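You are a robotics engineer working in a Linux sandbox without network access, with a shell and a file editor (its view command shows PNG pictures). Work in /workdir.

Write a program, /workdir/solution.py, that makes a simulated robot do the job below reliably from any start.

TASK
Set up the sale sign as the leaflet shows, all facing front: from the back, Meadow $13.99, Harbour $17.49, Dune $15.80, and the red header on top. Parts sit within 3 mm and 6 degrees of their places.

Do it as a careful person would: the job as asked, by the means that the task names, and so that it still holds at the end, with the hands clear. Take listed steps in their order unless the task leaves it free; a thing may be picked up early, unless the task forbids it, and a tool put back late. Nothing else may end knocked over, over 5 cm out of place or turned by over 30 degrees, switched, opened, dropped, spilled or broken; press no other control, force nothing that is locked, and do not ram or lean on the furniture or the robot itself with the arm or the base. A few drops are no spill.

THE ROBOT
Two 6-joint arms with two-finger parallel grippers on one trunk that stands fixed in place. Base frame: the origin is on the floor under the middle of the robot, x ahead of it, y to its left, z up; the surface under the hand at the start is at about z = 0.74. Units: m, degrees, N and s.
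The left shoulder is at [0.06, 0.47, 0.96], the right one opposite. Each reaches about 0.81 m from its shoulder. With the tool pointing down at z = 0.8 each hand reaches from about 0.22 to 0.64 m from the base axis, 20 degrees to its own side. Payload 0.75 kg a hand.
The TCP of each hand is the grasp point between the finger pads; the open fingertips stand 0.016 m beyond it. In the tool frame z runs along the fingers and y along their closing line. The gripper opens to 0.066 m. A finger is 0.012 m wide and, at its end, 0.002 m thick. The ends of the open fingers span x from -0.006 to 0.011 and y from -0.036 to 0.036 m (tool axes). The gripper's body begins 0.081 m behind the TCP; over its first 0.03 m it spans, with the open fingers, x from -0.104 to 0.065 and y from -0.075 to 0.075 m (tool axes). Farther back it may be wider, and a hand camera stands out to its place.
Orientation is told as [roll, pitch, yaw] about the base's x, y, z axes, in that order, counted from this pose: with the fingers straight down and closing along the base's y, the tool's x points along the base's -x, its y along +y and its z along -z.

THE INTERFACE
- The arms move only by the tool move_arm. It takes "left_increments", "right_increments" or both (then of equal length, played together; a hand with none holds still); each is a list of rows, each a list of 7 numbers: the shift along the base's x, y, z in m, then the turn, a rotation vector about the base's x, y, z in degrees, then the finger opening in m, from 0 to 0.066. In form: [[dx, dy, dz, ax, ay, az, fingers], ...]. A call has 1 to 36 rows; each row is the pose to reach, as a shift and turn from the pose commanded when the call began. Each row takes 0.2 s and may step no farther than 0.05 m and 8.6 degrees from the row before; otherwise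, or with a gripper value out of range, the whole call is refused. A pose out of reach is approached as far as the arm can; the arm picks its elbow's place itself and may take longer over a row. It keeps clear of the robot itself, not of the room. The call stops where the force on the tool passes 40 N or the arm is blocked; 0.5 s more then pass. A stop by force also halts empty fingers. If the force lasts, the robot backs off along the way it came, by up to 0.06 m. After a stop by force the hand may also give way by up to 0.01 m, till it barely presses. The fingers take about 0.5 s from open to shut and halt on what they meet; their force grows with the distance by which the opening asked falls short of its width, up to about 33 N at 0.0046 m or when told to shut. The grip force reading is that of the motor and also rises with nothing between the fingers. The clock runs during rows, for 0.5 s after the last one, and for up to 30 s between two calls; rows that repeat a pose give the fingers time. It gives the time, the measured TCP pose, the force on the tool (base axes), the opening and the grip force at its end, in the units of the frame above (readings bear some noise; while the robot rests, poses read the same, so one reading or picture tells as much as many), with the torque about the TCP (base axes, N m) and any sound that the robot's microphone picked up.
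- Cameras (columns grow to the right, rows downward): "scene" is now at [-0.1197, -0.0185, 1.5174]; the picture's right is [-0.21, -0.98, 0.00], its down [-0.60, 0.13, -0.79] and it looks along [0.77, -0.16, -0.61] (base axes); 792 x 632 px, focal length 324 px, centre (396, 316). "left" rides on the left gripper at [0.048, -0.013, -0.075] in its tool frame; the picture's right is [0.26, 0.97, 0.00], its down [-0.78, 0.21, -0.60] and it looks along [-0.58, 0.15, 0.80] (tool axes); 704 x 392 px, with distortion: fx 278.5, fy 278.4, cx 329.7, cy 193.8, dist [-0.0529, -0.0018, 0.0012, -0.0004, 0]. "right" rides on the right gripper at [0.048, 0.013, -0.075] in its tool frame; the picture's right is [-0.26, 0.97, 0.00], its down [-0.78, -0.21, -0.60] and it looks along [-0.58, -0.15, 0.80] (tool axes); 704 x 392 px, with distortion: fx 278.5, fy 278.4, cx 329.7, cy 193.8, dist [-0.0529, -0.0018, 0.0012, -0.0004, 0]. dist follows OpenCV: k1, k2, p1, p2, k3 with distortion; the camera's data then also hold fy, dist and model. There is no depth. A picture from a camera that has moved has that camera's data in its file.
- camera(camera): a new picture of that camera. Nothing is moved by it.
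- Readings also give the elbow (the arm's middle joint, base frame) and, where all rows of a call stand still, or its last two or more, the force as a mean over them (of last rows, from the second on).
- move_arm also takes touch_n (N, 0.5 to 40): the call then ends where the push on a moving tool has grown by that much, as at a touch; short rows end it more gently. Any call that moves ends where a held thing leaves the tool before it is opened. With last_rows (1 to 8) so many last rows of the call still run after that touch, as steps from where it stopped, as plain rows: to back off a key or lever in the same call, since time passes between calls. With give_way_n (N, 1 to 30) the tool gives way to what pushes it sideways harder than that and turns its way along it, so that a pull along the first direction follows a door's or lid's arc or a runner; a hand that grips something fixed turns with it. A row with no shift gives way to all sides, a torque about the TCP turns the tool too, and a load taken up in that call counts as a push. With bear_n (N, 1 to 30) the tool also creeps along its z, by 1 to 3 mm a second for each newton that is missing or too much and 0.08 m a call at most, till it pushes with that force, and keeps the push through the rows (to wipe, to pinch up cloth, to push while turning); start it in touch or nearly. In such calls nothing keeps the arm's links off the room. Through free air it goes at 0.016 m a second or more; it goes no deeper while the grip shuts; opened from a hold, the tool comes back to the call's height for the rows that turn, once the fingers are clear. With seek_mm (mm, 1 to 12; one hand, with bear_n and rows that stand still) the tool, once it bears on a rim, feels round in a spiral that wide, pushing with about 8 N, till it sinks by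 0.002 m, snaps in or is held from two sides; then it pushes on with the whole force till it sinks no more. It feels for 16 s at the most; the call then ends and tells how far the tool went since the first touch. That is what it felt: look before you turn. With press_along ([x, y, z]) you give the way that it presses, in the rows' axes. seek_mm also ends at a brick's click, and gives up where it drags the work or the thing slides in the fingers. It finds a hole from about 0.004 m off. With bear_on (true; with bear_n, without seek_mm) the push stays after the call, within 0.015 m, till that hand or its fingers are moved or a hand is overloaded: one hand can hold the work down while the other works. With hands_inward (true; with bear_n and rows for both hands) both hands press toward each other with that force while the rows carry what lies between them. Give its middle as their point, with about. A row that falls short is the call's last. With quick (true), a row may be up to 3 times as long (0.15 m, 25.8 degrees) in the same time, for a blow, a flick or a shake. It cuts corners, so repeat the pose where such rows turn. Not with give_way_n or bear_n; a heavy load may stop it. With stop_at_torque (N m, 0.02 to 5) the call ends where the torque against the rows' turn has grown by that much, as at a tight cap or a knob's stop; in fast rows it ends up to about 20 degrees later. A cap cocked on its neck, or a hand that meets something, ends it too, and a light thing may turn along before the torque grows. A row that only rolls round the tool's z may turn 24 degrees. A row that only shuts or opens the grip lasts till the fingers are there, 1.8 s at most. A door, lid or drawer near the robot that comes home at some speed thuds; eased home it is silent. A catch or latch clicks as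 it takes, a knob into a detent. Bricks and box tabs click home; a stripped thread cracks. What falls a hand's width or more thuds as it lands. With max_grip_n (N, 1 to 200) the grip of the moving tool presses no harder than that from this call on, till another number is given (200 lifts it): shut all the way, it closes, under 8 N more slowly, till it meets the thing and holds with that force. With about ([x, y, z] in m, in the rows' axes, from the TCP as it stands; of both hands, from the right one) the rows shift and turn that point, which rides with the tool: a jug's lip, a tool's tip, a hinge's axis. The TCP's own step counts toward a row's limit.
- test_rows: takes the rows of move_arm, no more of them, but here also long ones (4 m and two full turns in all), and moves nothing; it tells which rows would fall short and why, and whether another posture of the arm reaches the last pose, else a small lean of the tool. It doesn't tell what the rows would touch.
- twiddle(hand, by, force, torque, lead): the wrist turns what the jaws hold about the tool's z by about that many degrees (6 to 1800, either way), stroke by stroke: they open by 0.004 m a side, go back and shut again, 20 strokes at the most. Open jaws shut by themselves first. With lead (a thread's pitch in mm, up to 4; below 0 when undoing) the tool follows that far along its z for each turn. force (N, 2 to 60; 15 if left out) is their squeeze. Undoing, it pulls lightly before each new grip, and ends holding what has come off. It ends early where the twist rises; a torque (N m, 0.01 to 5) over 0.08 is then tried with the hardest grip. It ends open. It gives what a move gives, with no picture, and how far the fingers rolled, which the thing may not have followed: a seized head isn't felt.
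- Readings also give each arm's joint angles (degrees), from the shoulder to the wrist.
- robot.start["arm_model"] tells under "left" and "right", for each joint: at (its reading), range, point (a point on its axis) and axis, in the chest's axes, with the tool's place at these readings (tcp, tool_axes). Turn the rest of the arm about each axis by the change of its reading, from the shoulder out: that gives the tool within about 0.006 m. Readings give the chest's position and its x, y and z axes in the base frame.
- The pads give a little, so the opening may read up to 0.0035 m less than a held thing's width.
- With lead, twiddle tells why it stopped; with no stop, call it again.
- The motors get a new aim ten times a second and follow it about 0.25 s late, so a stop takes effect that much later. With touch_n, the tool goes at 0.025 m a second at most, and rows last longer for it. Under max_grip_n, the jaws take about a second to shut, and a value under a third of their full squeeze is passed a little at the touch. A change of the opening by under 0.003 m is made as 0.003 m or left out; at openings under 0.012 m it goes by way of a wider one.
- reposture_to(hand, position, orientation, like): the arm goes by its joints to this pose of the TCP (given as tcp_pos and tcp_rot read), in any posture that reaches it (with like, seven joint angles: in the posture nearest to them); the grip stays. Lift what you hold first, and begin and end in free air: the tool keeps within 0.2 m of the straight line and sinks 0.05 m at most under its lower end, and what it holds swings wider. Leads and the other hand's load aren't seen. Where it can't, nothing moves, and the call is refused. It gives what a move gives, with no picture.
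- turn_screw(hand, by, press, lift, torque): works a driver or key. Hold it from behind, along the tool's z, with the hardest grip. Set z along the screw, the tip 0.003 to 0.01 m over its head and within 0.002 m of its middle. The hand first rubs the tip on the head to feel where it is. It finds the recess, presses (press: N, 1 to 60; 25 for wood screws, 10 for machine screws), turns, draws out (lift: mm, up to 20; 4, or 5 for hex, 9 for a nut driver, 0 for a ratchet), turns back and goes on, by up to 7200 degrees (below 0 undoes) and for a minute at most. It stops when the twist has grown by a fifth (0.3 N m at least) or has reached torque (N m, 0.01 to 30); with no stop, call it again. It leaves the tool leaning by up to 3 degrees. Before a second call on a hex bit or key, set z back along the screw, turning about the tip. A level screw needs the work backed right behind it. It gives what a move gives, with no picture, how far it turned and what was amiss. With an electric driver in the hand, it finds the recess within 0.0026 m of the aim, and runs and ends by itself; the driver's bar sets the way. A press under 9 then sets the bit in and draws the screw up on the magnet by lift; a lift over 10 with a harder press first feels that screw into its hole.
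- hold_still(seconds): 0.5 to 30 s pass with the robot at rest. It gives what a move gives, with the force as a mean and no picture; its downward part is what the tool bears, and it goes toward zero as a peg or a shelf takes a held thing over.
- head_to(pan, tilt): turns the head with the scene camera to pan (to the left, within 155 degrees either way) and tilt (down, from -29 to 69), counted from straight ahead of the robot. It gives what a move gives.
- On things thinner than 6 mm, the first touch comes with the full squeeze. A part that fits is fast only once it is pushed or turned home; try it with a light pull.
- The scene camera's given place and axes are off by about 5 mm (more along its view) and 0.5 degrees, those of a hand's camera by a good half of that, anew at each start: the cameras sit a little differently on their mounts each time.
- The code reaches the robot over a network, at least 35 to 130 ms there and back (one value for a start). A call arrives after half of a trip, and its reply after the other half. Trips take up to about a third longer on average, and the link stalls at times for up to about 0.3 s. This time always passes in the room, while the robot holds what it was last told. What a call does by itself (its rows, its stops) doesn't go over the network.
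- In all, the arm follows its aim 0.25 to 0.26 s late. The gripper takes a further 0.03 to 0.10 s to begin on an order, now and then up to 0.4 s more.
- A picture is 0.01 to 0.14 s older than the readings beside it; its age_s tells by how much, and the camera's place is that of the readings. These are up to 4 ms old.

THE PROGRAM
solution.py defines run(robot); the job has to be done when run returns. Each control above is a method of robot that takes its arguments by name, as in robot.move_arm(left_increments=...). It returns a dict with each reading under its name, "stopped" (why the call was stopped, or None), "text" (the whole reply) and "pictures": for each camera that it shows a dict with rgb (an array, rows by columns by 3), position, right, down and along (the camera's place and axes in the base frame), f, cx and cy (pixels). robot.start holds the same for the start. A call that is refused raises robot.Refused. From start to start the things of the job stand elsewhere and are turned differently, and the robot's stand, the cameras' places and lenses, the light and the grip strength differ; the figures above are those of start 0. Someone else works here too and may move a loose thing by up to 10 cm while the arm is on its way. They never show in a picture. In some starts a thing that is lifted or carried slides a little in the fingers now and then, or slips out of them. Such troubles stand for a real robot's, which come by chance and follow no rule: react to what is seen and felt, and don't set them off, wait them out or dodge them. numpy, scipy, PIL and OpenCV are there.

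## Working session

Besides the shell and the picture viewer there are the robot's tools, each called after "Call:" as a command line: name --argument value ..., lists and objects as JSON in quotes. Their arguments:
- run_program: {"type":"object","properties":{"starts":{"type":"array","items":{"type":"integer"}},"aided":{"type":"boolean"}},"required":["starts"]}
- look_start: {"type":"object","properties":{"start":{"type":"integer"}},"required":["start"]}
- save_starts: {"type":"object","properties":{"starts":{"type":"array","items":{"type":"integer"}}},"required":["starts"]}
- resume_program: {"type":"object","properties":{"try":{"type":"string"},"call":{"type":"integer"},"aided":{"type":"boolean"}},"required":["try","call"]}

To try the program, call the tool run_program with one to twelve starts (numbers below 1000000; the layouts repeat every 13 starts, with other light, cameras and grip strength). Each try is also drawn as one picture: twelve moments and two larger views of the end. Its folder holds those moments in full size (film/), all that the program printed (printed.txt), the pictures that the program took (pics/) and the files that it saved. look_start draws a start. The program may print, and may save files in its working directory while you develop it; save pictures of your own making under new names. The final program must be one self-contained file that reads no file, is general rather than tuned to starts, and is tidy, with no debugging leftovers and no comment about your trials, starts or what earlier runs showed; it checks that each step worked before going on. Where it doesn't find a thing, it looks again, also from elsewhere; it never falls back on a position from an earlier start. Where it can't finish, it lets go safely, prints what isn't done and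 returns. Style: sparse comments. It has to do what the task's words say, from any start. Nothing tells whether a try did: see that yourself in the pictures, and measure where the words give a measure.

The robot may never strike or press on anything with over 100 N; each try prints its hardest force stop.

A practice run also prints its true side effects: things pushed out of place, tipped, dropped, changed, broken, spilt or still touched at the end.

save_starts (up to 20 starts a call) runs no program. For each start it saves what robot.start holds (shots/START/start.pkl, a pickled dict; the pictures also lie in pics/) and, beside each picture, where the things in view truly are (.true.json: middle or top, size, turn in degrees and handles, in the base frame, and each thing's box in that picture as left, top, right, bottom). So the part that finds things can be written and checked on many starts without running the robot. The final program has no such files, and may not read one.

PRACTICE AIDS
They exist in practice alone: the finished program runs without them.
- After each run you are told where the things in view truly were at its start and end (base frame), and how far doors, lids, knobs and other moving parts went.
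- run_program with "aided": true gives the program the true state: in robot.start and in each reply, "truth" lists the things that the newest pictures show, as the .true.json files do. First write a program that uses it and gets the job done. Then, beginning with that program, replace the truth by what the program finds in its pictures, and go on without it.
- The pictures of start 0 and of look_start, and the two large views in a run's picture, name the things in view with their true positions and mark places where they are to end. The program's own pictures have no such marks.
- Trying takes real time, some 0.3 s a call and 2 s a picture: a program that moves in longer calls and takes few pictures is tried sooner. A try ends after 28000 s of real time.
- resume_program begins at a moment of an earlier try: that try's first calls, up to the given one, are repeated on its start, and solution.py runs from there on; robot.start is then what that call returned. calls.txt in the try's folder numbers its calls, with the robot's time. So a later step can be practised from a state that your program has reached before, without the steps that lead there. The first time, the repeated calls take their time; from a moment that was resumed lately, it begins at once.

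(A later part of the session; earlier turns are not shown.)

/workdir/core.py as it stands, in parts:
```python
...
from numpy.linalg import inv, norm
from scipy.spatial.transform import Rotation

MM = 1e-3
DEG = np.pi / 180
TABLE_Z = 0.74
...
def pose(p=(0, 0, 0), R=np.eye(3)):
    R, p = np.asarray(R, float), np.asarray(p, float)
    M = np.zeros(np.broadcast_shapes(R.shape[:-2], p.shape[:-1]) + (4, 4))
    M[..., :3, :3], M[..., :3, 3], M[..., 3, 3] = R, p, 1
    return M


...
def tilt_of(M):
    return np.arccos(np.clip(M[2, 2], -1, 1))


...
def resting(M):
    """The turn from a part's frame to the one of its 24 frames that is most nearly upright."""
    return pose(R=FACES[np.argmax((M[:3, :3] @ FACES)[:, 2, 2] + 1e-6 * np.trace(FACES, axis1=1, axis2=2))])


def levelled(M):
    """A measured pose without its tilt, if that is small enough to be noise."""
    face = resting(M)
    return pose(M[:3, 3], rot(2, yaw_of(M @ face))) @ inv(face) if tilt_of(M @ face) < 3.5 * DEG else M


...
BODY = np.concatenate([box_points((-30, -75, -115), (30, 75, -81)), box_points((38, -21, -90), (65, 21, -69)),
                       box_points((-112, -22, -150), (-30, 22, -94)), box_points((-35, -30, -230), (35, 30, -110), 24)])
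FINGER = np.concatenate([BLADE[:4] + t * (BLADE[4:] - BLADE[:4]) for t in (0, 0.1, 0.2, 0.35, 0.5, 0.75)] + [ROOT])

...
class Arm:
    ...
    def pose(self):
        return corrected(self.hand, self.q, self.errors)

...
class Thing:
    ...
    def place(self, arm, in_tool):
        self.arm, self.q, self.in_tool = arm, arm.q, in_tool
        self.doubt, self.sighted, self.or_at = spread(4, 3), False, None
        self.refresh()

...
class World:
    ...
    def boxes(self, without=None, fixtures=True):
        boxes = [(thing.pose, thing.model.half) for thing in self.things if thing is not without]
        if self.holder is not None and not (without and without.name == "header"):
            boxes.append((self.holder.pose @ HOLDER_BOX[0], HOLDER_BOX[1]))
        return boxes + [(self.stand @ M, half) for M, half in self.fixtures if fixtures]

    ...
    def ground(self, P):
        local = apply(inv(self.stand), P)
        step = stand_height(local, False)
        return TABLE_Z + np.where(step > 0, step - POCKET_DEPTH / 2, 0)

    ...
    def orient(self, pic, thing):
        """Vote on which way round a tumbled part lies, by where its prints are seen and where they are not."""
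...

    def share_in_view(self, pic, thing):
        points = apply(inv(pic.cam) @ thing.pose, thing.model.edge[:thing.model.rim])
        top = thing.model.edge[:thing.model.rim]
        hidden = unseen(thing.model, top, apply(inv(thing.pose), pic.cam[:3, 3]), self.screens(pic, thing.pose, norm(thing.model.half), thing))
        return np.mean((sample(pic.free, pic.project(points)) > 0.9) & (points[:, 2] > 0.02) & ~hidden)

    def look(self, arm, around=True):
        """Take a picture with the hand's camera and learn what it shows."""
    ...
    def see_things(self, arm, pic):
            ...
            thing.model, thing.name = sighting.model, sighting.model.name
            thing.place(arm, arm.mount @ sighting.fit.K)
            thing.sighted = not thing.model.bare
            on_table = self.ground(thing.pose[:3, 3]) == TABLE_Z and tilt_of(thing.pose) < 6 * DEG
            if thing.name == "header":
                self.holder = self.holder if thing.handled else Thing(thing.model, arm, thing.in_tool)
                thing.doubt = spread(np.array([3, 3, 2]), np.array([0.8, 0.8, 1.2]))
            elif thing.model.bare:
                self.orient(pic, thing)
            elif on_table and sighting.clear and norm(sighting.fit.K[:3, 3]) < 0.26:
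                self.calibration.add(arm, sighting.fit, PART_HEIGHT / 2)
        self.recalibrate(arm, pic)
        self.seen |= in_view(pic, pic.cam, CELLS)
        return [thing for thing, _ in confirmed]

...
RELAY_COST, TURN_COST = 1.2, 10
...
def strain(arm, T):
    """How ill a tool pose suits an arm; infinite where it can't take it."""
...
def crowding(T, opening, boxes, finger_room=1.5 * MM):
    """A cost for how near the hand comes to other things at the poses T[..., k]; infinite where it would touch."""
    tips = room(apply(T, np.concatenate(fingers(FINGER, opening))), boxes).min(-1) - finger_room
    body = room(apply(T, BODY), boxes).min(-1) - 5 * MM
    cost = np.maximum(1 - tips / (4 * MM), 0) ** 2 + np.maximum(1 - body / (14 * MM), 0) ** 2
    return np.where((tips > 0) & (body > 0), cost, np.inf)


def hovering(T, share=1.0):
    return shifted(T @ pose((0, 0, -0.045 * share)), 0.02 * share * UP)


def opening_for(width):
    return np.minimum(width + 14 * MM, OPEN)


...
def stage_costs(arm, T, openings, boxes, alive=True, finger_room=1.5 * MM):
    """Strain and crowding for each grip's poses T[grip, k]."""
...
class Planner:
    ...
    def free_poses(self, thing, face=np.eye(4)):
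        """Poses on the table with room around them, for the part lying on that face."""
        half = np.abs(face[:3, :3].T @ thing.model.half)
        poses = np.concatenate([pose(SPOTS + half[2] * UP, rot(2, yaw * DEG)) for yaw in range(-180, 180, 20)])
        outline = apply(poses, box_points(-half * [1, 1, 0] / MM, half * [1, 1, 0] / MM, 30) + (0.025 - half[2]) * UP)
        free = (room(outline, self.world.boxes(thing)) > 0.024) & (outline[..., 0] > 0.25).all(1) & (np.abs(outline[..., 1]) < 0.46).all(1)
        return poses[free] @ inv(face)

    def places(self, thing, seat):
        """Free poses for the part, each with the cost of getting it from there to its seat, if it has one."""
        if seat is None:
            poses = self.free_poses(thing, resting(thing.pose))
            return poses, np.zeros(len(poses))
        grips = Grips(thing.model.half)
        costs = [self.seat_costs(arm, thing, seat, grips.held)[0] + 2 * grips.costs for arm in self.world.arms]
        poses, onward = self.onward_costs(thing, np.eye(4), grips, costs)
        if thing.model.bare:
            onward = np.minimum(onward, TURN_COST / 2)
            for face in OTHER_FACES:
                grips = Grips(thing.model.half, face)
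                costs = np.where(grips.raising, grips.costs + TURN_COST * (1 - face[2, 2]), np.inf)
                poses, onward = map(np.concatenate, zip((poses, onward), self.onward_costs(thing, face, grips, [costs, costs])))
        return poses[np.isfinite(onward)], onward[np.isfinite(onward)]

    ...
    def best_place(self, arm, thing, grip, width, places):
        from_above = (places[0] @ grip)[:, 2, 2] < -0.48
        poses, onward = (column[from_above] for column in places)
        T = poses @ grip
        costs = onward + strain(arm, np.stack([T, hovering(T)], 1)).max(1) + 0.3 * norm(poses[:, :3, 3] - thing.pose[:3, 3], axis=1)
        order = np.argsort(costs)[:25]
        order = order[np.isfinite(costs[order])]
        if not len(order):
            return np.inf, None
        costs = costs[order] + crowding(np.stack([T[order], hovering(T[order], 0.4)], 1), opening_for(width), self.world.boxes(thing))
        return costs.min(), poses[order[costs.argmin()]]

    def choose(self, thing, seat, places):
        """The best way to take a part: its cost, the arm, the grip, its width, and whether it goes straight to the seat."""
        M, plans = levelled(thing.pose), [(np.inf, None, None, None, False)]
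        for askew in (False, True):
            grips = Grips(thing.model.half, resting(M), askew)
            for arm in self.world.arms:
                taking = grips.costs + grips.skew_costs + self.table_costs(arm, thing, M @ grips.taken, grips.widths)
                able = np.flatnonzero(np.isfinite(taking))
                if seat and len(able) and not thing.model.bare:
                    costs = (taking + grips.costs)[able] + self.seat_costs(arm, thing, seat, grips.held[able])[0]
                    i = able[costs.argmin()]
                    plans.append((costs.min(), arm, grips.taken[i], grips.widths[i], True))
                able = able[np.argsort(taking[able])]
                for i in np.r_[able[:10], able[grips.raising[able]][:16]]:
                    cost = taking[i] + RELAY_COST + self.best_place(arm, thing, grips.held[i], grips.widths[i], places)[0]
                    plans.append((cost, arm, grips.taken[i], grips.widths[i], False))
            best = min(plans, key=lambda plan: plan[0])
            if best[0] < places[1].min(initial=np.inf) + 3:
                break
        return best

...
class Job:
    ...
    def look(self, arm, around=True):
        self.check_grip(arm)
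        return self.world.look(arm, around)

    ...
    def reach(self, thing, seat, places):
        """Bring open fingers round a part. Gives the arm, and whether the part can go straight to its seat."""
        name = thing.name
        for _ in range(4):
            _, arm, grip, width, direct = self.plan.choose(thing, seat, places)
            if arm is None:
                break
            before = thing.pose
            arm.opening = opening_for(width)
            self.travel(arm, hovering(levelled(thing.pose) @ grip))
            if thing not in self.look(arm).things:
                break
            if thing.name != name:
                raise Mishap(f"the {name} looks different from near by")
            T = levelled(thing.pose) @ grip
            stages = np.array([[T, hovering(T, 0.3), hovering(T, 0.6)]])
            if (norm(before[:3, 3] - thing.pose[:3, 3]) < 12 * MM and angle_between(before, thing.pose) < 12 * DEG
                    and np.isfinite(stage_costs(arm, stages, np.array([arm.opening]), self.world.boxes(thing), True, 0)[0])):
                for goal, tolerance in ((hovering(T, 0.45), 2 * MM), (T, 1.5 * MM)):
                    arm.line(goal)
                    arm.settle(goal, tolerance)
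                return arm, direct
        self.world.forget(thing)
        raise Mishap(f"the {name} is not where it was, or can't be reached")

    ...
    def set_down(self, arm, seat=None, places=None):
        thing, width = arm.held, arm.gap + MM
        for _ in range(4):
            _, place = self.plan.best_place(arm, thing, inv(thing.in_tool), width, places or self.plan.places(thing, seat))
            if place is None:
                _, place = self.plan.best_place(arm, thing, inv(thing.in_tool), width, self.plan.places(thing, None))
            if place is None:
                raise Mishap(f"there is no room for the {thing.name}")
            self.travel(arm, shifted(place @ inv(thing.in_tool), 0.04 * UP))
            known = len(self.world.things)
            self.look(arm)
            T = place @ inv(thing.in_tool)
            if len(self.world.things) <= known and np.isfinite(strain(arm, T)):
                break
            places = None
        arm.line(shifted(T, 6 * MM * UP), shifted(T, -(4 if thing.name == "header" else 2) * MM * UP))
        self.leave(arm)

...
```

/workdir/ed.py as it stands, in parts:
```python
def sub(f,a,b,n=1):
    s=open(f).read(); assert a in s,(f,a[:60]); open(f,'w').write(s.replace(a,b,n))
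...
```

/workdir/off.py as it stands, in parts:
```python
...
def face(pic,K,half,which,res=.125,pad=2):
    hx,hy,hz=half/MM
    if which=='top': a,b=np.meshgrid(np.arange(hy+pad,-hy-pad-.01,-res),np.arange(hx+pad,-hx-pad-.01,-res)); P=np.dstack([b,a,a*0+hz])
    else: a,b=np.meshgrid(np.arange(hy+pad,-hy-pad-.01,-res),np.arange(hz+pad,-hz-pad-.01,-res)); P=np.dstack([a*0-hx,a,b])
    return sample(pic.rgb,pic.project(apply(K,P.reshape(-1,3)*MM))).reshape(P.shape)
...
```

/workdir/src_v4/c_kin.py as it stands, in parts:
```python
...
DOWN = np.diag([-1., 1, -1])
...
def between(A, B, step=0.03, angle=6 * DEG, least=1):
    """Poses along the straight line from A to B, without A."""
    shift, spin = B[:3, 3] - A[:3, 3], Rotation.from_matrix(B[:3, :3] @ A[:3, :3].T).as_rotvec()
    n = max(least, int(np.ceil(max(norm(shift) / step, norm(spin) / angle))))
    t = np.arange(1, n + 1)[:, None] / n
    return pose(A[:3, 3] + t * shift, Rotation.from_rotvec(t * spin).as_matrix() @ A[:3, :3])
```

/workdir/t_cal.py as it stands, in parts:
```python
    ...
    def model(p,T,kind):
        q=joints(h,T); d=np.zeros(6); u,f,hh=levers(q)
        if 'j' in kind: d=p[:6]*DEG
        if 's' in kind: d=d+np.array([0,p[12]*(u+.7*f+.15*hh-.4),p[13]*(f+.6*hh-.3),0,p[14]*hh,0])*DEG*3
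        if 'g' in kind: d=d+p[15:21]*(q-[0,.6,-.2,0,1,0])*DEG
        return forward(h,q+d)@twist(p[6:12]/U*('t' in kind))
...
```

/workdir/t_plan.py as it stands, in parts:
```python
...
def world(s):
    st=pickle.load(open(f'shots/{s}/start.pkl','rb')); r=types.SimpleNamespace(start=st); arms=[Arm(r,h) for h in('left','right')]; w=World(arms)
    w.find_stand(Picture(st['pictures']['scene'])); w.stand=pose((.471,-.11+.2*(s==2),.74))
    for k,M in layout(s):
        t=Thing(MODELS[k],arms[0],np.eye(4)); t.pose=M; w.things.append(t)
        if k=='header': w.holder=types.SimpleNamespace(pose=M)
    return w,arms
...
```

View /workdir/v/a.png

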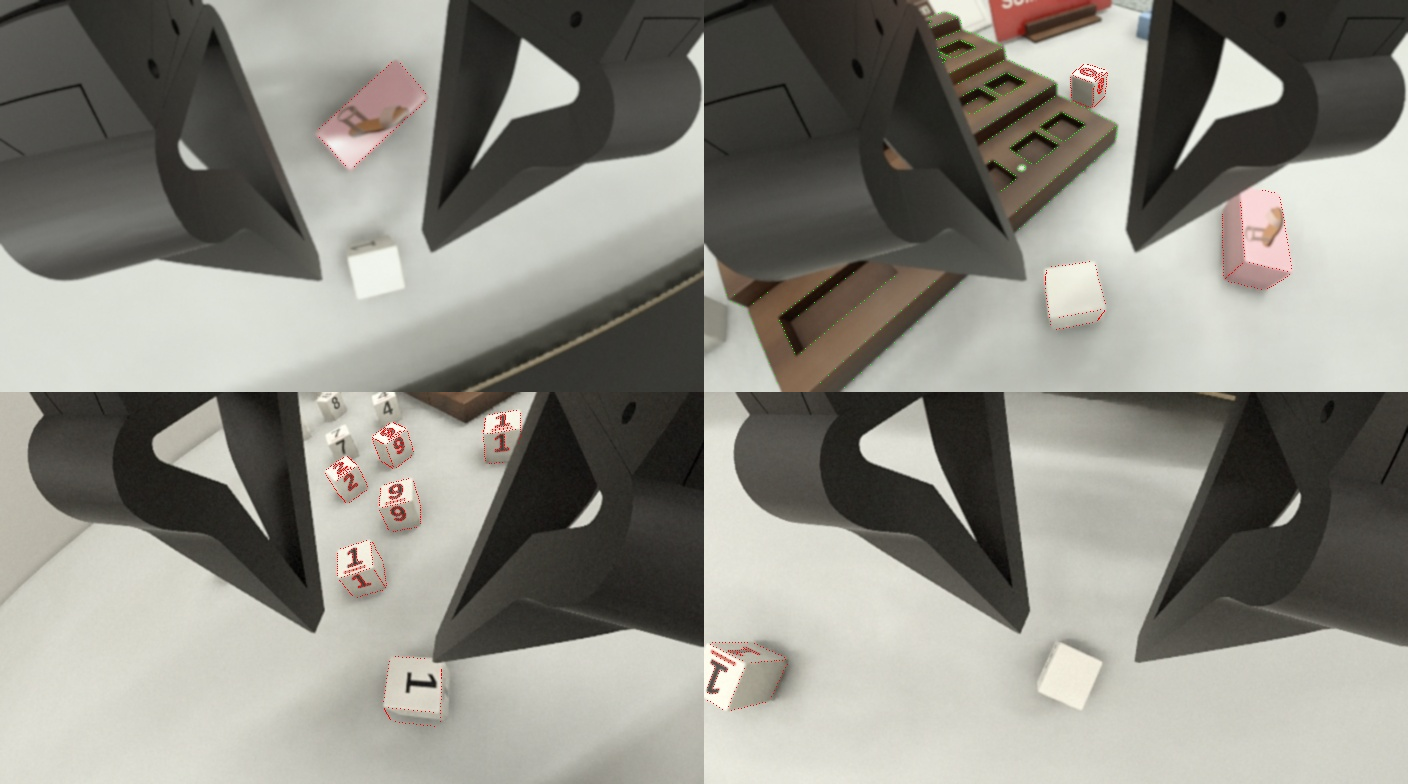

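```bash
cd /workdir; cp -r src src_v5; cat ed.py off.py; cat build.sh full.py; sed -n 1,400p src/b_vision.py
```

```text
def sub(f,a,b,n=1):
    s=open(f).read(); assert a in s,(f,a[:60]); open(f,'w').write(s.replace(a,b,n))
def between(f,a,b,new):
    s=open(f).read(); i=s.index(a); j=s.index(b,i) if b else len(s); open(f,'w').write(s[:i]+new+s[j:])
A,B,C,D,E,F,W,P,J=['src/'+n+'.py' for n in 'a_base b_vision c_kin d_prints e_parts f_arm g_world h_plan i_job'.split()]
from core import *
import pickle,json,glob,time
from mont import mont
np.set_printoptions(precision=2,suppress=True,linewidth=200); U=np.r_[[1e3]*3,[1/DEG]*3]
def load(run,n,_c={},near=False):
    if run not in _c:
        _c[run]=D=pickle.load(open(f'runs/{run}/dev.pkl','rb')); fs=sorted((f[:-4] for f in glob.glob(f'runs/{run}/pics/*.png')),key=lambda f:int(f.split('/')[-1].split('_')[0]))
        cams=[int(l.split()[0]) for l in open(f'runs/{run}/calls.txt') if 'camera' in l]; by=dict(zip(cams[::-1],fs[::-1])); last=[c for c in cams if 'scene' not in by.get(c,'scene')][-1]
        D['files']=[by[p['call']+last-D['pics'][-1]['call']] for p in D['pics']]
    r=_c[run]['pics'][n]; f=_c[run]['files'][n]; assert r['hand'] in f; d=json.load(open(f+'.json')); d['rgb']=cv2.imread(f+'.png')[...,::-1]
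    pic=Picture(d); pic.r=r; pic.cam=corrected(r['hand'],r['q'],r['errors'])@r['mount']; pic.raw=d['rgb']
    sides=[-1 if r['hand']=='left' else 1] if near else (1,-1)
    for hull in fingers(BLADE,r['gap'],sides)+fingers(ROOT,r['gap'],sides): pic.hide(apply(inv(r['mount']),hull))
    return pic
def count(run): return len(pickle.load(open(f'runs/{run}/dev.pkl','rb'))['pics'])
def face(pic,K,half,which,res=.125,pad=2):
    hx,hy,hz=half/MM
    if which=='top': a,b=np.meshgrid(np.arange(hy+pad,-hy-pad-.01,-res),np.arange(hx+pad,-hx-pad-.01,-res)); P=np.dstack([b,a,a*0+hz])
    else: a,b=np.meshgrid(np.arange(hy+pad,-hy-pad-.01,-res),np.arange(hz+pad,-hz-pad-.01,-res)); P=np.dstack([a*0-hx,a,b])
    return sample(pic.rgb,pic.project(apply(K,P.reshape(-1,3)*MM))).reshape(P.shape)
def only(m,keep):
    import copy
    o=copy.copy(m); o.edges_from=lambda eye:(lambda P,k:(P,k&keep))(*m.edges_from(eye)); return o
#!/bin/bash
cd /workdir; cat src/[a-y]_*.py > core.py
if [ -n "$1" ]; then cat core.py "$@" > solution.py; python3 -m py_compile solution.py; fi
_run=run
def run(robot):
    old=Job.__init__
    def init(self,r): old(self,r); DEV['job']=self
    Job.__init__=init; t0=_time.process_time()
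    try: _run(Counted(robot))
    finally: dump(DEV['job']); print('cpu %.0f'%(_time.process_time()-t0))


# ---------------------------------------------------------------- pictures

# One finger in the tool frame, y counted from half the opening: its blade and its root.
BLADE = np.array([[x, y, z] for z, xs, ys in ((15.5, (0, 10), (0, 2.2)), (-42, (-21, 22), (6, 26)))
                  for x in xs for y in ys]) * MM
ROOT = np.array([[x, y, z] for y in (7.6, 27) for x, z in
                 ((22, -42), (-21, -42), (-26, -62), (29, -48), (31, -56), (27, -64), (15, -70))]) * MM


def fingers(points, gap, sides=(1, -1)):
    return [points * [1, s, 1] + [0, s * gap / 2, 0] for s in sides]


def sample(image, uv):
    flat = np.asarray(uv, np.float32).reshape(-1, 2)
    padded = np.resize(flat, (-(-max(len(flat), 1) // 512), 512, 2))
    values = cv2.remap(image, padded, None, cv2.INTER_LINEAR, borderMode=cv2.BORDER_REPLICATE)
    return values.reshape((-1,) + image.shape[2:])[:len(flat)].reshape(np.shape(uv)[:-1] + image.shape[2:])


class Picture:
    def __init__(self, data):
        self.f = np.array([data["f"], data.get("fy", data["f"])])
        self.centre = np.array([data["cx"], data["cy"]])
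        self.dist = np.array(data.get("dist", np.zeros(5)), float)
        axes = np.array([data["right"], data["down"], data["along"]]).T
        self.told = self.cam = pose(data["position"], Rotation.from_matrix(axes).as_matrix())
        self.rgb = cv2.GaussianBlur(np.asarray(data["rgb"], np.float32), (0, 0), 0.6)
        self.grey = self.rgb.mean(2)
        self.free = np.zeros(self.grey.shape, np.float32)
        self.free[3:-3, 3:-3] = 1
        self.maps = {}

    def project(self, P):
        z = np.maximum(P[..., 2], 1e-3)
        x, y = P[..., 0] / z, P[..., 1] / z
        k1, k2, p1, p2, _ = self.dist
        r = np.minimum(x * x + y * y, 3.5)
        k = 1 + r * (k1 + k2 * r)
        uv = np.stack([x * k + 2 * p1 * x * y + p2 * (r + 2 * x * x),
                       y * k + 2 * p2 * x * y + p1 * (r + 2 * y * y)], -1)
        return np.clip(uv * self.f + self.centre, -3000, 3000)

    def pixels(self, P):
        return self.project(apply(inv(self.cam), P))

    def on_level(self, uv, z):
        matrix = np.array([[self.f[0], 0, self.centre[0]], [0, self.f[1], self.centre[1]], [0, 0, 1]])
        xy = cv2.undistortPoints(np.asarray(uv, float).reshape(-1, 1, 2), matrix, self.dist)[:, 0]
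        rays = np.c_[xy, np.ones(len(xy))] @ self.cam[:3, :3].T
        return self.cam[:3, 3] + rays * ((z - self.cam[2, 3]) / np.minimum(rays[:, 2:], -1e-3))

    def hide(self, hull, margin=4):
        """Leave out the pixels of a convex body, given by its corners in the camera's frame."""
        P = (hull[:, None, None] + (hull[None] - hull[:, None])[:, :, None] * np.linspace(0, 1, 7)[:, None]).reshape(-1, 3)
        P = P[(P[:, 2] > 0.004) & (np.hypot(P[:, 0], P[:, 1]) < 2 * P[:, 2])]
        if len(P):
            outline = cv2.convexHull(self.project(P).round().astype(np.int32))
            cv2.fillConvexPoly(self.free, outline, 0)
            cv2.polylines(self.free, [outline], True, 0, 2 * margin)
            self.maps.clear()

    def inner(self):
        if "inner" not in self.maps:
            self.maps["inner"] = cv2.erode(self.free, np.ones((41, 41)), borderValue=0)
        return self.maps["inner"]

    def feature(self, name, blur=0):
        if (name, blur) not in self.maps:
            if blur:
                weight = cv2.GaussianBlur(self.free, (0, 0), blur) + 1e-6
                self.maps[name, blur] = cv2.GaussianBlur(self.feature(name) * self.free, (0, 0), blur) / weight
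            elif name == "light":
                self.maps[name, blur] = np.log(self.grey + 8)
            elif name == "edges":
                slope = np.hypot(*np.gradient(self.feature("light", 1)))
                self.maps[name, blur] = np.clip(slope / (6 * np.median(slope[self.free > 0])) - 0.3, 0, 1)
            else:
                self.maps[name, blur] = self.colour(name)
        return self.maps[name, blur]

    def colour(self, name):
        """How much each pixel has of a part's colour, from 0 to 1."""
        if "chroma" not in self.maps:
            logs = np.log(cv2.GaussianBlur(self.rgb, (0, 0), 0.8) + 12)
            chroma = np.dstack([logs[..., 0] - logs[..., 1], logs[..., 1] - logs[..., 2]])
            plain = (self.free > 0) & (self.grey > 0.6 * np.percentile(self.grey, 92)) & (norm(chroma, axis=2) < 0.25)
            self.maps["chroma"] = chroma - (np.median(chroma[plain], 0) if plain.any() else 0)
            self.maps["white"] = np.median(self.grey[plain]) if plain.any() else self.grey.max()
        chroma = self.maps["chroma"]
        hue, width, strength, dimmest = COLOURS[name]
        off = (np.arctan2(chroma[..., 1], chroma[..., 0]) / DEG - hue + 180) % 360 - 180
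        return (np.clip(2 - 2 * np.abs(off) / width, 0, 1) * np.clip(2 * norm(chroma, axis=2) / strength - 0.7, 0, 1)
                * np.clip(5 * (self.grey / self.maps["white"] / dimmest - 0.8), 0, 1)).astype(np.float32)


# Hue and its half width in degrees, strength, and least brightness against the table.
COLOURS = {"meadow": (82, 25, 0.5, 0.3), "harbour": (-135, 50, 0.2, 0.25),
           "dune": (-8, 35, 0.2, 0.45), "header": (2, 28, 0.5, 0.12)}


class Model:
    """What a thing looks like, in its own frame: oriented edge points and groups of shaded points."""
    least_facing, play, clear_margin = 0.15, 0, 0.1

    def __init__(self):
        self.edge = np.zeros((0, 3))
        self.along = np.zeros((0, 3))
        self.sides = np.zeros((0, 2, 3))
        self.sign = np.zeros(0)
        self.shades = []

    def add_line(self, a, b, sides, step, sign=0):
        """sign: +1 if the picture is darker to the left of a -> b, as seen from outside."""
        a, b = np.array(a, float), np.array(b, float)
        n = max(1, int(norm(b - a) / step))
        end = 0.5 if sign else 1.0
        self.edge = np.r_[self.edge, a + (b - a) * ((np.arange(n) + end) / (n - 1 + 2 * end))[:, None]]
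        self.along = np.r_[self.along, np.tile(unit(b - a), (n, 1))]
        self.sides = np.r_[self.sides, np.tile(np.array(sides, float), (n, 1, 1))]
        self.sign = np.r_[self.sign, np.full(n, sign)]

    def add_outline(self, corners, normal, step, sign=0):
        for a, b in zip(corners, np.roll(corners, -1, 0)):
            if norm(b - a) > 0.6 * step or not sign:
                self.add_line(a, b, (normal, normal), step, sign)

    def add_shade(self, feature, points, values, normal=None):
        self.shades.append((feature, np.array(points, float), np.array(values, float), normal))

    def hidden(self, points, eye):
        return np.zeros(len(points), bool)

    def edges_from(self, eye):
        """The edge points, and which of them face the eye."""
        return self.edge, np.einsum("nkj,nj->nk", self.sides, unit(eye - self.edge)).max(1) > 0.12

    def shades_from(self, eye):
        return [(feature, P, values) for feature, P, values, normal in self.shades
                if normal is None or unit(eye - P.mean(0)) @ normal > self.least_facing]


def behind_box(points, eye, box, half):
    """Which points a box (its pose, half sizes) hides from the eye."""
    P, e = apply(inv(box), points), apply(inv(box), eye)
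    d = e - P
    d[np.abs(d) < 1e-9] = 1e-9
    a, b = (-half - P) / d, (half - P) / d
    near, far = np.minimum(a, b).max(1), np.maximum(a, b).min(1)
    return (near < far) & (far > 0) & (near < 1)


def unseen(model, points, eye, screens):
    out = model.hidden(points, eye)
    for box, half in screens:
        out = out | behind_box(points, eye, box, half)
    return out


def likeness(pic, groups, K, blur):
    """Mean correlation between the shaded points and the picture, for each pose K (model to camera)."""
    total, count = 0, 0
    for feature, P, values in groups:
        uv = pic.project(apply(K, P))
        w = sample(pic.free, uv)
        seen = sample(pic.feature(feature, blur), uv)
        n = w.sum(-1, keepdims=True) + 1e-6
        a = values - (w * values).sum(-1, keepdims=True) / n
        b = seen - (w * seen).sum(-1, keepdims=True) / n
        r = (w * a * b).sum(-1) / np.sqrt(((w * a * a).sum(-1) + 0.1) * ((w * b * b).sum(-1) + 1e-3 * n[..., 0]))
        total, count = total + r * np.minimum(n[..., 0] / 40, 1), count + 1
    return total / max(count, 1)


def open_groups(model, eye, screens):
    groups = []
    for feature, P, values in model.shades_from(eye):
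        keep = ~unseen(model, P, eye, screens)
        if keep.sum() > 10:
            groups.append((feature, P[keep], values[keep]))
    return groups


def search(pic, model, K, cov, screens=(), rounds=9, n=250):
    """Coarse pose by the cross-entropy method, about K with covariance cov."""
    groups = open_groups(model, inv(K)[:3, 3], screens)
    if not groups:
        return K
    some = groups[0][1]
    some = some[sample(pic.free, pic.project(apply(K, some))) > 0][::7]
    some = some if len(some) else groups[0][1][::7]
    prior, mean = inv(cov), np.zeros(6)
    cov = cov * 2
    for _ in range(rounds):
        x = np.r_[[mean], RNG.multivariate_normal(mean, cov, n)]
        Ks = K @ twist(x)
        scatter = np.median(pic.project(apply(Ks[:40], some)).std(0))
        blur = int(np.clip(2 ** np.floor(np.log2(scatter / 3 + 1e-6)), 1, model.coarsest))
        score = likeness(pic, groups, Ks, blur) - 0.002 * np.einsum("ni,ij,nj->n", x, prior, x)
        best = x[np.argsort(-score)[:n // 10]]
        mean, cov = best.mean(0), 0.7 * np.cov(best.T) + 0.25 * cov
    return K @ twist(mean)


def find_edges(pic, uv, tangent, sign, reach):
    """The nearest strong edge across each point: its offset in pixels, its strength, the normals."""
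    normal = np.c_[-tangent[:, 1], tangent[:, 0]]
    s = np.arange(-reach - 1, reach + 1.01, 0.5)
    wide = np.where(sign == 0, 1.5, 0.5)[:, None, None, None]
    at = (uv[:, None, None] + normal[:, None, None] * s[:, None, None]
          + tangent[:, None, None] * wide * np.arange(-1, 2)[:, None])
    profile = sample(pic.rgb, at).mean(2)
    slope = profile[:, 2:] - profile[:, :-2]
    g = np.where(sign[:, None] == 0, norm(slope, axis=2) / 3 ** 0.5, slope.mean(2) * sign[:, None])
    s = s[1:-1]
    peak = (g[:, 1:-1] >= g[:, 2:]) & (g[:, 1:-1] > g[:, :-2])
    k = np.argmax(np.sqrt(np.maximum(g[:, 1:-1], 0)) * peak * np.exp(-0.7 * (s[1:-1] / reach) ** 2), 1) + 1
    i = np.arange(len(k))
    a, b, c = g[i, k - 1], g[i, k], g[i, k + 1]
    return s[k] + np.clip(0.25 * (a - c) / np.minimum(a - 2 * b + c, -1e-6), -0.5, 0.5), b * peak[i, k - 1], normal


class Fit:
    def __init__(self, K, info, support, count):
        self.K, self.info, self.support, self.count = K, info, support, count


def track(pic, model, K, cov, screens=(), reaches=(5, 3, 2, 2), anchor=None):
    """Fit the model's edges to the picture. cov is that of the pose `anchor` (K if not given)."""
    anchor, prior = K if anchor is None else anchor, inv(cov)
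    steps = twist(np.eye(6) * 1e-5)
    info, support, count = np.zeros((6, 6)), 0, 0
    for reach in reaches:
        eye = inv(K)[:3, 3]
        P, keep = model.edges_from(eye)
        uv = pic.project(apply(K, P))
        keep &= sample(pic.free, uv) > 0.99
        keep[keep] = ~unseen(model, P[keep], eye, screens)
        count = keep.sum()
        if count < 12:
            return Fit(K, np.zeros((6, 6)), 0, count)
        P, uv = P[keep], uv[keep]
        tangent = unit(pic.project(apply(K, P + 1e-4 * model.along[keep])) - uv)
        offset, strength, normal = find_edges(pic, uv, tangent, model.sign[keep], reach)
        target = uv + normal * offset[:, None]
        trust = np.clip(strength / 5 - 0.2, 0, 1)
        for _ in range(3):
            uv = pic.project(apply(K, P))
            r = ((target - uv) * normal).sum(1)
            J = ((pic.project(apply(K @ steps, P)) - uv) * normal).sum(2).T / 1e-5
            w = trust / (1 + (r / (reach / 4)) ** 2) / (reach / 3) ** 2
            info = J.T @ (J * w[:, None])
            K = K @ twist(np.linalg.solve(info + prior, J.T @ (w * r) - prior @ untwist(inv(anchor) @ K)))
        support = np.mean((np.abs(r) < 0.8 + model.play * pic.f[0] / apply(K, P)[:, 2]) & (trust > 0.1))
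    return Fit(K, info, support, count)


def locate(pic, model, K, cov, screens=(), tries=2, enough=0.6):
    """The best of a few coarse searches, each followed by the edge fit."""
    best = None
    for _ in range(tries):
        fit = track(pic, model, search(pic, model, K, cov, screens), cov * 4, screens, anchor=K)
        if best is None or fit.support > best.support:
            best = fit
        if best.support > enough:
            break
    return best


# ---------------------------------------------------------------- the stand

# The stand's frame: origin under the middle of its front edge, x to the back, y to the left.
HALF_WIDTH = 0.125
STEP_X = np.array([0, 65.9, 131.8, 197.8, 224]) * MM
STEP_Z = np.array([21.7, 33.8, 45.8, 57.6]) * MM
FOOT_Z = 2.6 * MM
POCKET_X = 33.2 * MM
POCKET_Y = np.array([84.5, 12.1, -20.0, -62.1, -94.2]) * MM
POCKET_HALF = np.array([[13.5, 28.5]] + [[13.5, 13.5]] * 4) * MM
POCKET_DEPTH = 8.3 * MM
SLOT_X = 212.1 * MM
SLOT_DEPTH = 13.6 * MM
SLOT_HALF = np.array([3.5, 101.0]) * MM
DOLLAR = ("46.5,40.4 44.8,41.3 44,44 42.5,46.9 39.4,48.3 36.7,48 33.8,45.6 32.2,41.4 26.9,41.2 27.6,43.8 "
          "30,45 29.2,48.8 26.2,47.8 23.7,44.6 22.9,41.3 20.5,41.1 20.6,39.6 23.1,39.4 23.8,35.7 25,33.6 "
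          "28.1,32 31,32.2 33.4,33.5 34.6,35.2 36,39.3 40.7,39.4 40.5,38.1 38.1,36.3 38.8,32.8 42.1,34 "
          "43.4,35.5 44.5,39.2")
UP, FRONT, LEFT = np.array([0, 0, 1.]), np.array([-1., 0, 0]), np.array([0, 1., 0])


def polygon(text):
    return np.array([pair.split(",") for pair in text.split()], float) * MM


def inside(outline, points):
    outline = (outline / MM).astype(np.float32)
    return np.array([cv2.pointPolygonTest(outline, (x / MM, y / MM), False) > 0 for x, y in points[:, :2]])


def rectangle(x, y, z, hx, hy):
    return np.array([[x - hx, y - hy, z], [x + hx, y - hy, z], [x + hx, y + hy, z], [x - hx, y + hy, z]])


def stand_height(P, pockets=True):
    x, y = P[..., 0], P[..., 1]
    step = np.clip(np.searchsorted(STEP_X, x) - 1, 0, 3)
    z = STEP_Z[step]
    if pockets:
        in_row = (step < 3) & (np.abs(x - STEP_X[step] - POCKET_X) < POCKET_HALF[0, 0])
        z = z - POCKET_DEPTH * (in_row & (np.abs(y[..., None] - POCKET_Y) < POCKET_HALF[:, 1]).any(-1))
    return np.where((x > 0) & (x < STEP_X[4]) & (np.abs(y) < HALF_WIDTH), z, 0)


class Stand(Model):
    coarsest = 8
    least_likeness, least_support = 0.5, 0.66

    def __init__(self):
        super().__init__()
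        w, dollar = HALF_WIDTH, polygon(DOLLAR)
        circle = np.array([24.3, -41.1]) * MM + 2.65 * MM * rot(2, np.arange(10) * np.pi / 5)[:, :2, 0]
        self.add_line((0, -w, FOOT_Z), (0, w, FOOT_Z), (FRONT, FRONT), 5 * MM)
        points, values = [], []
        for i, z in enumerate(STEP_Z):
            x0, x1 = STEP_X[i:i + 2]
            self.add_outline(rectangle((x0 + x1) / 2, 0, z, (x1 - x0) / 2, w), UP, 4 * MM)
            low = STEP_Z[i - 1] if i else FOOT_Z
            for s in (1, -1):
                self.add_line((x0, s * w, low), (x0, s * w, z), (FRONT, s * LEFT), 3 * MM)
            riser = grid([x0], np.linspace(-0.12, 0.12, 14), [(z + low) / 2])
            top = grid([x0 + 5 * MM, x1 - 5 * MM], np.linspace(-0.12, 0.12, 14), [z])
            points += [riser, top]
            values += [np.zeros(len(riser)), np.full(len(top), 0.35)]
            if i == 3:
                break
            x = x0 + POCKET_X
            for y, (hx, hy) in zip(POCKET_Y, POCKET_HALF):
                self.add_outline(rectangle(x, y, z, hx, hy), UP, 2.5 * MM)
                self.add_line((x + hx, y - hy, z - POCKET_DEPTH), (x + hx, y + hy, z - POCKET_DEPTH), (UP, UP), 5 * MM)
                wall = grid([x + hx], y + np.array([-0.7, 0, 0.7]) * hy, [z - POCKET_DEPTH / 2])
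                rim = grid(x + np.array([-8, 8]) * MM, y + np.array([-1, 1]) * (hy + 2.4 * MM), [z])
                points += [wall, rim]
                values += [np.full(3, -0.2), np.full(4, 0.35)]
            for outline, step in ((dollar, 3.2 * MM), (circle, 2.2 * MM)):
                self.add_outline(np.c_[outline + [x0, 0], np.full(len(outline), z + 0.2 * MM)], UP, 1.6 * MM, -1)
                lo, hi = outline.min(0) - step, outline.max(0) + step
                marks = grid(np.arange(lo[0], hi[0], step), np.arange(lo[1], hi[1], step), [z])
                points.append(marks + [x0, 0, 0])
                values.append(np.where(inside(outline, marks), 1, 0.35))
        self.add_outline(rectangle(SLOT_X, 0, STEP_Z[3], *SLOT_HALF), UP, 4 * MM)
        sides = grid(np.arange(5, 220, 12) * MM, [-w - 6 * MM, w + 6 * MM], [0])
        sides[:, 2] = stand_height(sides * [1, 0, 1], False)
        around = np.r_[grid([-20 * MM, -10 * MM], np.linspace(-w, w, 18), [0]), sides,
                       grid([STEP_X[4] + 8 * MM], np.linspace(-w, w, 12), [STEP_Z[3]])]
        self.add_shade("light", np.concatenate(points + [around]), np.concatenate(values + [np.ones(len(around))]))

    def hidden(self, points, eye):
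        rays = points[:, None] + unit(eye - points)[:, None] * (np.geomspace(1.5, 70, 14) * MM)[:, None]
        return (rays[..., 2] < stand_height(rays) - 0.1 * MM).any(1)


class Fingertips(Model):
    """The outline of the open fingers, which shows how the camera sits on the hand."""

    def __init__(self, gap):
        super().__init__()
        tip, tip_out, heel, back, knee = np.array(
            [[9.8, 0, 15.5], [9.6, 2.6, 15.5], [0, 0, 15.5], [-21.1, 5.8, -42.5], [21.1, 26.3, -41]]) * MM
        for s in (1, -1):
            for a, b, t0, t1, step, sign in ((tip, heel, 0.1, 0.9, 1.2, s), (heel, back, 0.04, 0.6, 2.5, s),
                                             (tip_out, knee, 0.05, 0.55, 2.5, -s)):
                ends = [(a + t * (b - a)) * [1, s, 1] + [0, s * gap / 2, 0] for t in (t0, t1)]
                self.add_line(*ends, (-UP, -UP), step * MM, sign)
```

```bash
cd /workdir; python3 - <<'E'
from ed import *
sub(A,"from scipy.spatial.transform import Rotation","from scipy.spatial import ConvexHull\nfrom scipy.spatial.transform import Rotation")
sub(F,"FINGER = np.concatenate(","BODY_CORNERS = BODY[ConvexHull(BODY).vertices]\nFINGER = np.concatenate(")
sub(P,"half = np.abs(face[:3, :3].T @ thing.model.half)\n        poses","half = thing.model.half @ np.abs(face[:3, :3])\n        poses")
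sub(P,'''            poses = self.free_poses(thing, resting(thing.pose))
            return poses, np.zeros(len(poses))
''','''            level, hanging = (self.free_poses(thing, face) for face in (resting(thing.pose), pose(R=thing.in_tool[:3, :3].T @ DOWN)))
            return np.r_[level, hanging], np.r_[np.zeros(len(level)), np.full(len(hanging), TURN_COST)]
''')
between(P,"        from_above = ","    def choose(",'''        """The least cost of putting the part down with this grip, and where; None if it can't be done."""
        T = places[0] @ grip
        clear = (T[:, 2, :3] @ BODY_CORNERS.T).min(1) + T[:, 2, 3] > TABLE_Z + 8 * MM
        T, poses, onward = (column[clear] for column in (T, *places))
        costs = onward + strain(arm, np.stack([T, hovering(T)], 1)).max(1) + 0.3 * norm(poses[:, :3, 3] - thing.pose[:3, 3], axis=1)
        order = np.argsort(costs)[:min(np.isfinite(costs).sum(), 200)]
        for some in (order[i:i + 25] for i in range(0, len(order), 25)):
            total = costs[some] + crowding(np.stack([T[some], hovering(T[some], 0.4)], 1), opening_for(width), self.world.boxes(thing))
            if np.isfinite(total.min()):
                return total.min(), poses[some[total.argmin()]]
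        return np.inf, None

''')
sub(J,'''            T = place @ inv(thing.in_tool)
            if len(self.world.things) <= known and np.isfinite(strain(arm, T)):
''','''            T = place @ inv(thing.in_tool)
            if len(self.world.things) <= known and np.isfinite(stage_costs(arm, T[None, None], np.array([width]), self.world.boxes(thing))[0]):
''')
sub(J,'''            if thing not in self.look(arm).things:
                break
''','''            seen = self.look(arm).things
            if thing not in (self.world.things if thing.model.bare else seen):
                break
''')
sub(W,'''                self.orient(pic, thing)
''','''                self.orient(pic, thing)
                self.lay_flat(pic, thing)
''')
sub(W,'''    def share_in_view(''','''    def lay_flat(self, pic, thing):
        """An outline alone tells distance and tilt badly, so they are taken from the table that the part lies on."""
        M, eye = levelled(thing.pose, 20 * DEG), pic.cam[:3, 3]
        if self.ground(M[:3, 3]) == TABLE_Z:
            M = pose(eye + (M[:3, 3] - eye) * (eye[2] - TABLE_Z - np.abs(M[2, :3]) @ thing.model.half) / (eye[2] - M[2, 3]), M[:3, :3])
            thing.place(thing.arm, inv(thing.arm.pose) @ M)

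    def share_in_view(''')
sub(E,"def levelled(M):","def levelled(M, noise=3.5 * DEG):")
sub(E,"if tilt_of(M @ face) < 3.5 * DEG else M","if tilt_of(M @ face) < noise else M")
E
./build.sh; cat src/c_kin.py; cat t_flip.py; cat t_plan.py
```

```text
# ---------------------------------------------------------------- the arms' geometry

SHOULDER = {"left": np.array([0.06, 0.47, 0.96]), "right": np.array([0.06, -0.47, 0.96])}
UPPER, FOREARM, HAND = np.array([0.05955, 0, 0.3]), 0.3, 0.1998
JOINT_AXES = (2, 1, 1, 0, 1, 0)
DOWN = np.diag([-1., 1, -1])


def chain(hand, q):
    """The frames of the six joints, and the tool's pose."""
    links = (SHOULDER[hand], (0, 0, 0), UPPER, (FOREARM, 0, 0), (0, 0, 0), (0, 0, 0))
    frames, M = [], np.eye(4)
    for j, (axis, link) in enumerate(zip(JOINT_AXES, links)):
        M = M @ pose(link, rot(axis, q[..., j]))
        frames.append(M)
    return frames, M @ pose((HAND, 0, 0), rot(1, np.pi / 2))


def forward(hand, q):
    return chain(hand, q)[1]


def jacobian(hand, q):
    frames, tool = chain(hand, q)
    axes = np.array([M[:3, axis] for M, axis in zip(frames, JOINT_AXES)])
    return np.c_[np.cross(axes, tool[:3, 3] - np.array(frames)[:, :3, 3]), axes].T


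def wrist(hand, T):
    return T[..., :3, 3] - T[..., :3, 2] * HAND - SHOULDER[hand]


def wrist_reach(hand, T):
    return norm(wrist(hand, T), axis=-1)


def wrist_radius(hand, T):
    return norm(wrist(hand, T)[..., :2], axis=-1)


def joints(hand, T):
    w = wrist(hand, T)
    upper, kink = norm(UPPER), np.arctan2(UPPER[0], UPPER[2])
    bend = np.arccos(np.clip(((w * w).sum(-1) - upper ** 2 - FOREARM ** 2) / (2 * upper * FOREARM), -1, 1))
    waist = np.arctan2(w[..., 1], w[..., 0])
    shoulder = (np.arctan2(np.hypot(w[..., 0], w[..., 1]), w[..., 2]) - kink
                - np.arctan2(FOREARM * np.sin(bend), upper + FOREARM * np.cos(bend)))
    elbow = bend + kink - np.pi / 2
    M = np.swapaxes(rot(2, waist) @ rot(1, shoulder + elbow), -1, -2) @ T[..., :3, :3] @ rot(1, -np.pi / 2)
    return np.stack([waist, shoulder, elbow, np.arctan2(M[..., 1, 0], -M[..., 2, 0]),
                     np.arccos(np.clip(M[..., 0, 0], -1, 1)), np.arctan2(M[..., 0, 1], M[..., 0, 2])], -1)


def dead_band(q):
    """Where each joint rests against its aim after it has turned forwards, and backwards."""
    upper = UPPER[0] * np.cos(q[1]) + UPPER[2] * np.sin(q[1])
    fore = FOREARM * np.cos(q[1] + q[2])
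    hand = HAND * (np.cos(q[1] + q[2]) * np.cos(q[4]) - np.sin(q[1] + q[2]) * np.sin(q[4]) * np.cos(q[3]))
    forwards = [-0.15, -0.15 + 2.27 * upper - 0.4 * hand, -0.64 + 1.7 * fore + 1.76 * hand, -0.15, -0.14 + 0.4 * hand, -0.12]
    backwards = [0.15, 0.42 + 5 * upper + 3.93 * fore + 0.9 * hand, -0.12 + 2.82 * fore + 1.77 * hand, 0.15, 0.27 + 1.15 * hand, 0.12]
    return np.array(forwards) * DEG, np.array(backwards) * DEG


def between(A, B, step=0.03, angle=6 * DEG, least=1):
    """Poses along the straight line from A to B, without A."""
    shift, spin = B[:3, 3] - A[:3, 3], Rotation.from_matrix(B[:3, :3] @ A[:3, :3].T).as_rotvec()
    n = max(least, int(np.ceil(max(norm(shift) / step, norm(spin) / angle))))
    t = np.arange(1, n + 1)[:, None] / n
    return pose(A[:3, 3] + t * shift, Rotation.from_rotvec(t * spin).as_matrix() @ A[:3, :3])
from t_plan import *
rng=np.random.default_rng(int(sys.argv[1])); w,arms=world(int(sys.argv[1])); P=Planner(w)
for k in range(int(sys.argv[2])):
    name=['3','meadow','8','dune','7'][k%5]; th=w.loose(name)[0]; old=th.pose; seat=[Pocket(n,r,c) for r,b,d in ROWS for c,n in enumerate([b,*d]) if n==name][0]
    th.model=BARE[name]; face=OTHER_FACES[rng.integers(5)]; t0=time.time()
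    for _ in range(1000):
        M=pose((rng.uniform(.26,.66),rng.uniform(-.45,.45),TABLE_Z+np.abs(face[:3,2])@th.model.half),rot(2,rng.uniform(0,6.3)))@inv(face)
        if room(apply(M,th.model.corners()*.99)+.012*UP,w.boxes(th))>.004: break
    th.pose=M; txt='%s (%d,%d) top %s:'%(name[:3],*(M[:2,3]*1e3),M[:3,2].round(1))
    for leg in range(6):
        pl=P.places(th,seat); cost,arm,G,wd,direct=P.choose(th,seat,pl)
        if arm is None:
            g=Grips(th.model.half,resting(th.pose)); txt+=' NONE room%.0f able%s'%(1e3*room(apply(th.pose,box_points(-th.model.half/MM,th.model.half/MM,6))+.03*UP*0+(.03-apply(th.pose,box_points(-th.model.half/MM,th.model.half/MM,6))[:,2:]+.74-.005)*UP,w.boxes(th)),[(np.isfinite(P.table_costs(a,th,th.pose@g.taken,g.widths)).sum(),np.isfinite(strain(a,th.pose@g.taken)).sum()) for a in arms]); break
        T=th.pose@G; txt+=' %s c%.1f t%d'%(arm.hand[0],cost,np.sign(T[:2,2]@(T[:2,3]-SHOULDER[arm.hand][:2]))*np.arccos(min(1,-T[2,2]))/DEG)
        if direct: txt+=' SEAT'; break
        th.pose=P.best_place(arm,th,inv(squared(inv(G))),wd,pl)[1]; txt+=' >(%d,%d,z%d)'%(*(th.pose[:2,3]*1e3),round(th.pose[2,2]))
        if th.pose[2,2]>.9: th.model=MODELS[name]
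    print(txt,'%.0fs'%(time.time()-t0),flush=True); th.pose=old; th.model=MODELS[name]
from boot import *
import re,json,glob,sys,types
def layout(s):
    seen={}
    for f in glob.glob(f'shots/{s}/pics/*true.json'):
        for t in json.load(open(f))['things']: seen[tuple(t['centre'])]=t
    return [(kind(t['name']),pose(t['centre'],rot(2,(t['yaw']+90)*DEG))) for t in seen.values()]
def world(s):
    st=pickle.load(open(f'shots/{s}/start.pkl','rb')); r=types.SimpleNamespace(start=st); arms=[Arm(r,h) for h in('left','right')]; w=World(arms)
    w.find_stand(Picture(st['pictures']['scene'])); w.stand=pose((.471,-.11+.2*(s==2),.74))
    for k,M in layout(s):
        t=Thing(MODELS[k],arms[0],np.eye(4)); t.pose=M; w.things.append(t)
        if k=='header': w.holder=types.SimpleNamespace(pose=M)
    return w,arms
def desc(G):
    T=G@pose(PAD); y=T[:3,1]; a=np.arctan2(-y[0],y[1]); R=rot(2,-a)@T[:3,:3]
    return 'y%d t%d d%d'%(round(a/DEG),round(np.arctan2(R[0,2],-R[2,2])/DEG),round(14-T[2,3]*1e3))+(' a%d m%d'%(T[1,3]*1e3,np.arccos(min(1,abs(y[0])))/DEG+.5) if abs(T[1,3])>.03 else '')
if __name__=='__main__':
  for s in map(int,sys.argv[1:]):
    w,arms=world(s); P=Planner(w); t0=time.time(); out=[]
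    for row,block,digits in ROWS+[(3,'header','')]:
        for col,name in [(0,block)]+[(i+1,d) for i,d in enumerate(digits)][::-1 if s==2 else 1]:
            seat=Pocket(name,row,col) if row<3 else Slot(); txt=name[:3]+':'
            for leg in range(3):
                c=[]
                for th in w.things:
                    if th.name==name and not th.seat: pl=P.places(th,seat); c.append((P.choose(th,seat,pl),th,pl))
                (cost,arm,G,wd,direct),th,pl=min(c,key=lambda c:c[0][0])
                if arm is None: txt+=' NONE'; th.seat=seat; th.pose=w.stand@seat.pose; break
                txt+=' %s %s c%.1f'%(arm.hand[0],desc(G),cost)
                if direct: txt+=P.seat_costs(arm,th,seat,inv(squared(inv(G)))[None])[1][0].sum()/DEG if 0 else ' l%d,%d'%tuple((P.seat_costs(arm,th,seat,inv(squared(inv(G)))[None])[1][0]/DEG).round()); th.seat=seat; th.pose=w.stand@seat.pose; break
                th.pose=P.best_place(arm,th,inv(squared(inv(G))),wd,pl)[1]; txt+=' >(%d,%d,%d)'%(*(th.pose[:2,3]*1e3),yaw_of(th.pose)/DEG)
            out.append(txt)
    print(s,'%.0fs'%(time.time()-t0),'relays',sum(o.count('>') for o in out),' | '.join(o for o in out if 'NONE' in o or o.startswith('hea') or o.count('>')>1 or max(map(float,re.findall(r' c(\S+)',o)))>6.5),flush=True)
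```

```bash
cd /workdir; (python3 t_flip.py 4 15 2>&1 | cut -c1-200 > /tmp/f4.txt &  python3 t_plan.py 1 2 4 7 11 2>&1 | cut -c1-300 > /tmp/p.txt; wait); sleep 5; cat /tmp/f4.txt /tmp/p.txt
```

```text
3 (464,428) top [0.9 0.5 0. ]: l c3.1 t-35 >(375,69,z1) r c0.9 t29 SEAT 2s
mea (329,334) top [ 0.  0. -1.]: l c12.5 t-41 >(305,139,z0) l c6.9 t-35 >(410,-140,z1) r c4.2 t48 SEAT 4s
8 (541,398) top [-0.9  0.5  0. ]: l c2.8 t47 >(375,-35,z1) r c0.0 t0 SEAT 2s
dun (313,-1) top [ 0. -0. -1.]: l c12.5 t47 >(305,139,z0) l c3.0 t-35 >(410,-105,z1) r c0.8 t24 SEAT 5s
7 (468,127) top [-0.  0. -1.]: l c12.4 t47 >(305,139,z0) l c2.6 t-35 >(410,-70,z1) r c0.4 t11 SEAT 4s
3 (456,158) top [ 1.  -0.1  0. ]: l c11.6 t0 >(270,139,z0) l c3.1 t-35 >(375,69,z1) r c1.0 t29 SEAT 4s
mea (537,243) top [ 0.9 -0.4  0. ]: l c11.6 t0 >(270,174,z0) l c6.5 t-47 >(410,-70,z1) r c4.1 t48 SEAT 3s
8 (443,-124) top [ 0.9 -0.5  0. ]: r c11.7 t0 >(305,-140,z0) r c2.2 t-35 >(410,-70,z1) r c0.0 t0 SEAT 5s
dun (474,288) top [ 0. -0. -1.]: l c12.7 t35 >(550,349,z0) l c2.7 t-47 >(305,104,z1) r c0.6 t24 SEAT 4s
7 (410,-136) top [-0.2 -1.   0. ]: r c2.8 t35 >(410,-70,z1) r c0.3 t11 SEAT 2s
3 (459,410) top [0.6 0.8 0. ]: l c3.3 t-35 >(270,34,z1) r c1.0 t29 SEAT 2s
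mea (418,-173) top [-0.4  0.9  0. ]: r c6.4 t-35 >(410,-175,z1) r c4.2 t48 SEAT 2s
8 (416,338) top [ 0.9 -0.5  0. ]: l c2.3 t-35 >(410,-70,z1) r c0.1 t0 SEAT 2s
dun (353,-379) top [1.  0.2 0. ]: r c2.8 t-35 >(305,69,z1) r c0.6 t24 SEAT 2s
7 (355,5) top [ 0.4 -0.9  0. ]: r c2.5 t47 >(340,-105,z1) r c0.3 t11 SEAT 2s
1 13s relays 9 hea: r y-90 t30 d2 a87 m0 c5.6 >(480,-315,-140) r y90 t30 d2 a-87 m0 c2.9 l14,0
2 10s relays 3 hea: r y90 t30 d2 a-87 m0 c5.6 >(445,-105,20) l y-90 t30 d2 a87 m0 c3.1 l15,0
4 13s relays 8 hea: r y90 t30 d2 a-87 m0 c3.1 l14,0
7 12s relays 9 hea: r y77 t34 d2 a-87 m24 c5.1 l14,0
11 11s relays 9 hea: r y-90 t0 d2 a86 m36 c8.0 >(480,-315,40) r y90 t30 d2 a-87 m0 c2.9 l14,0
```

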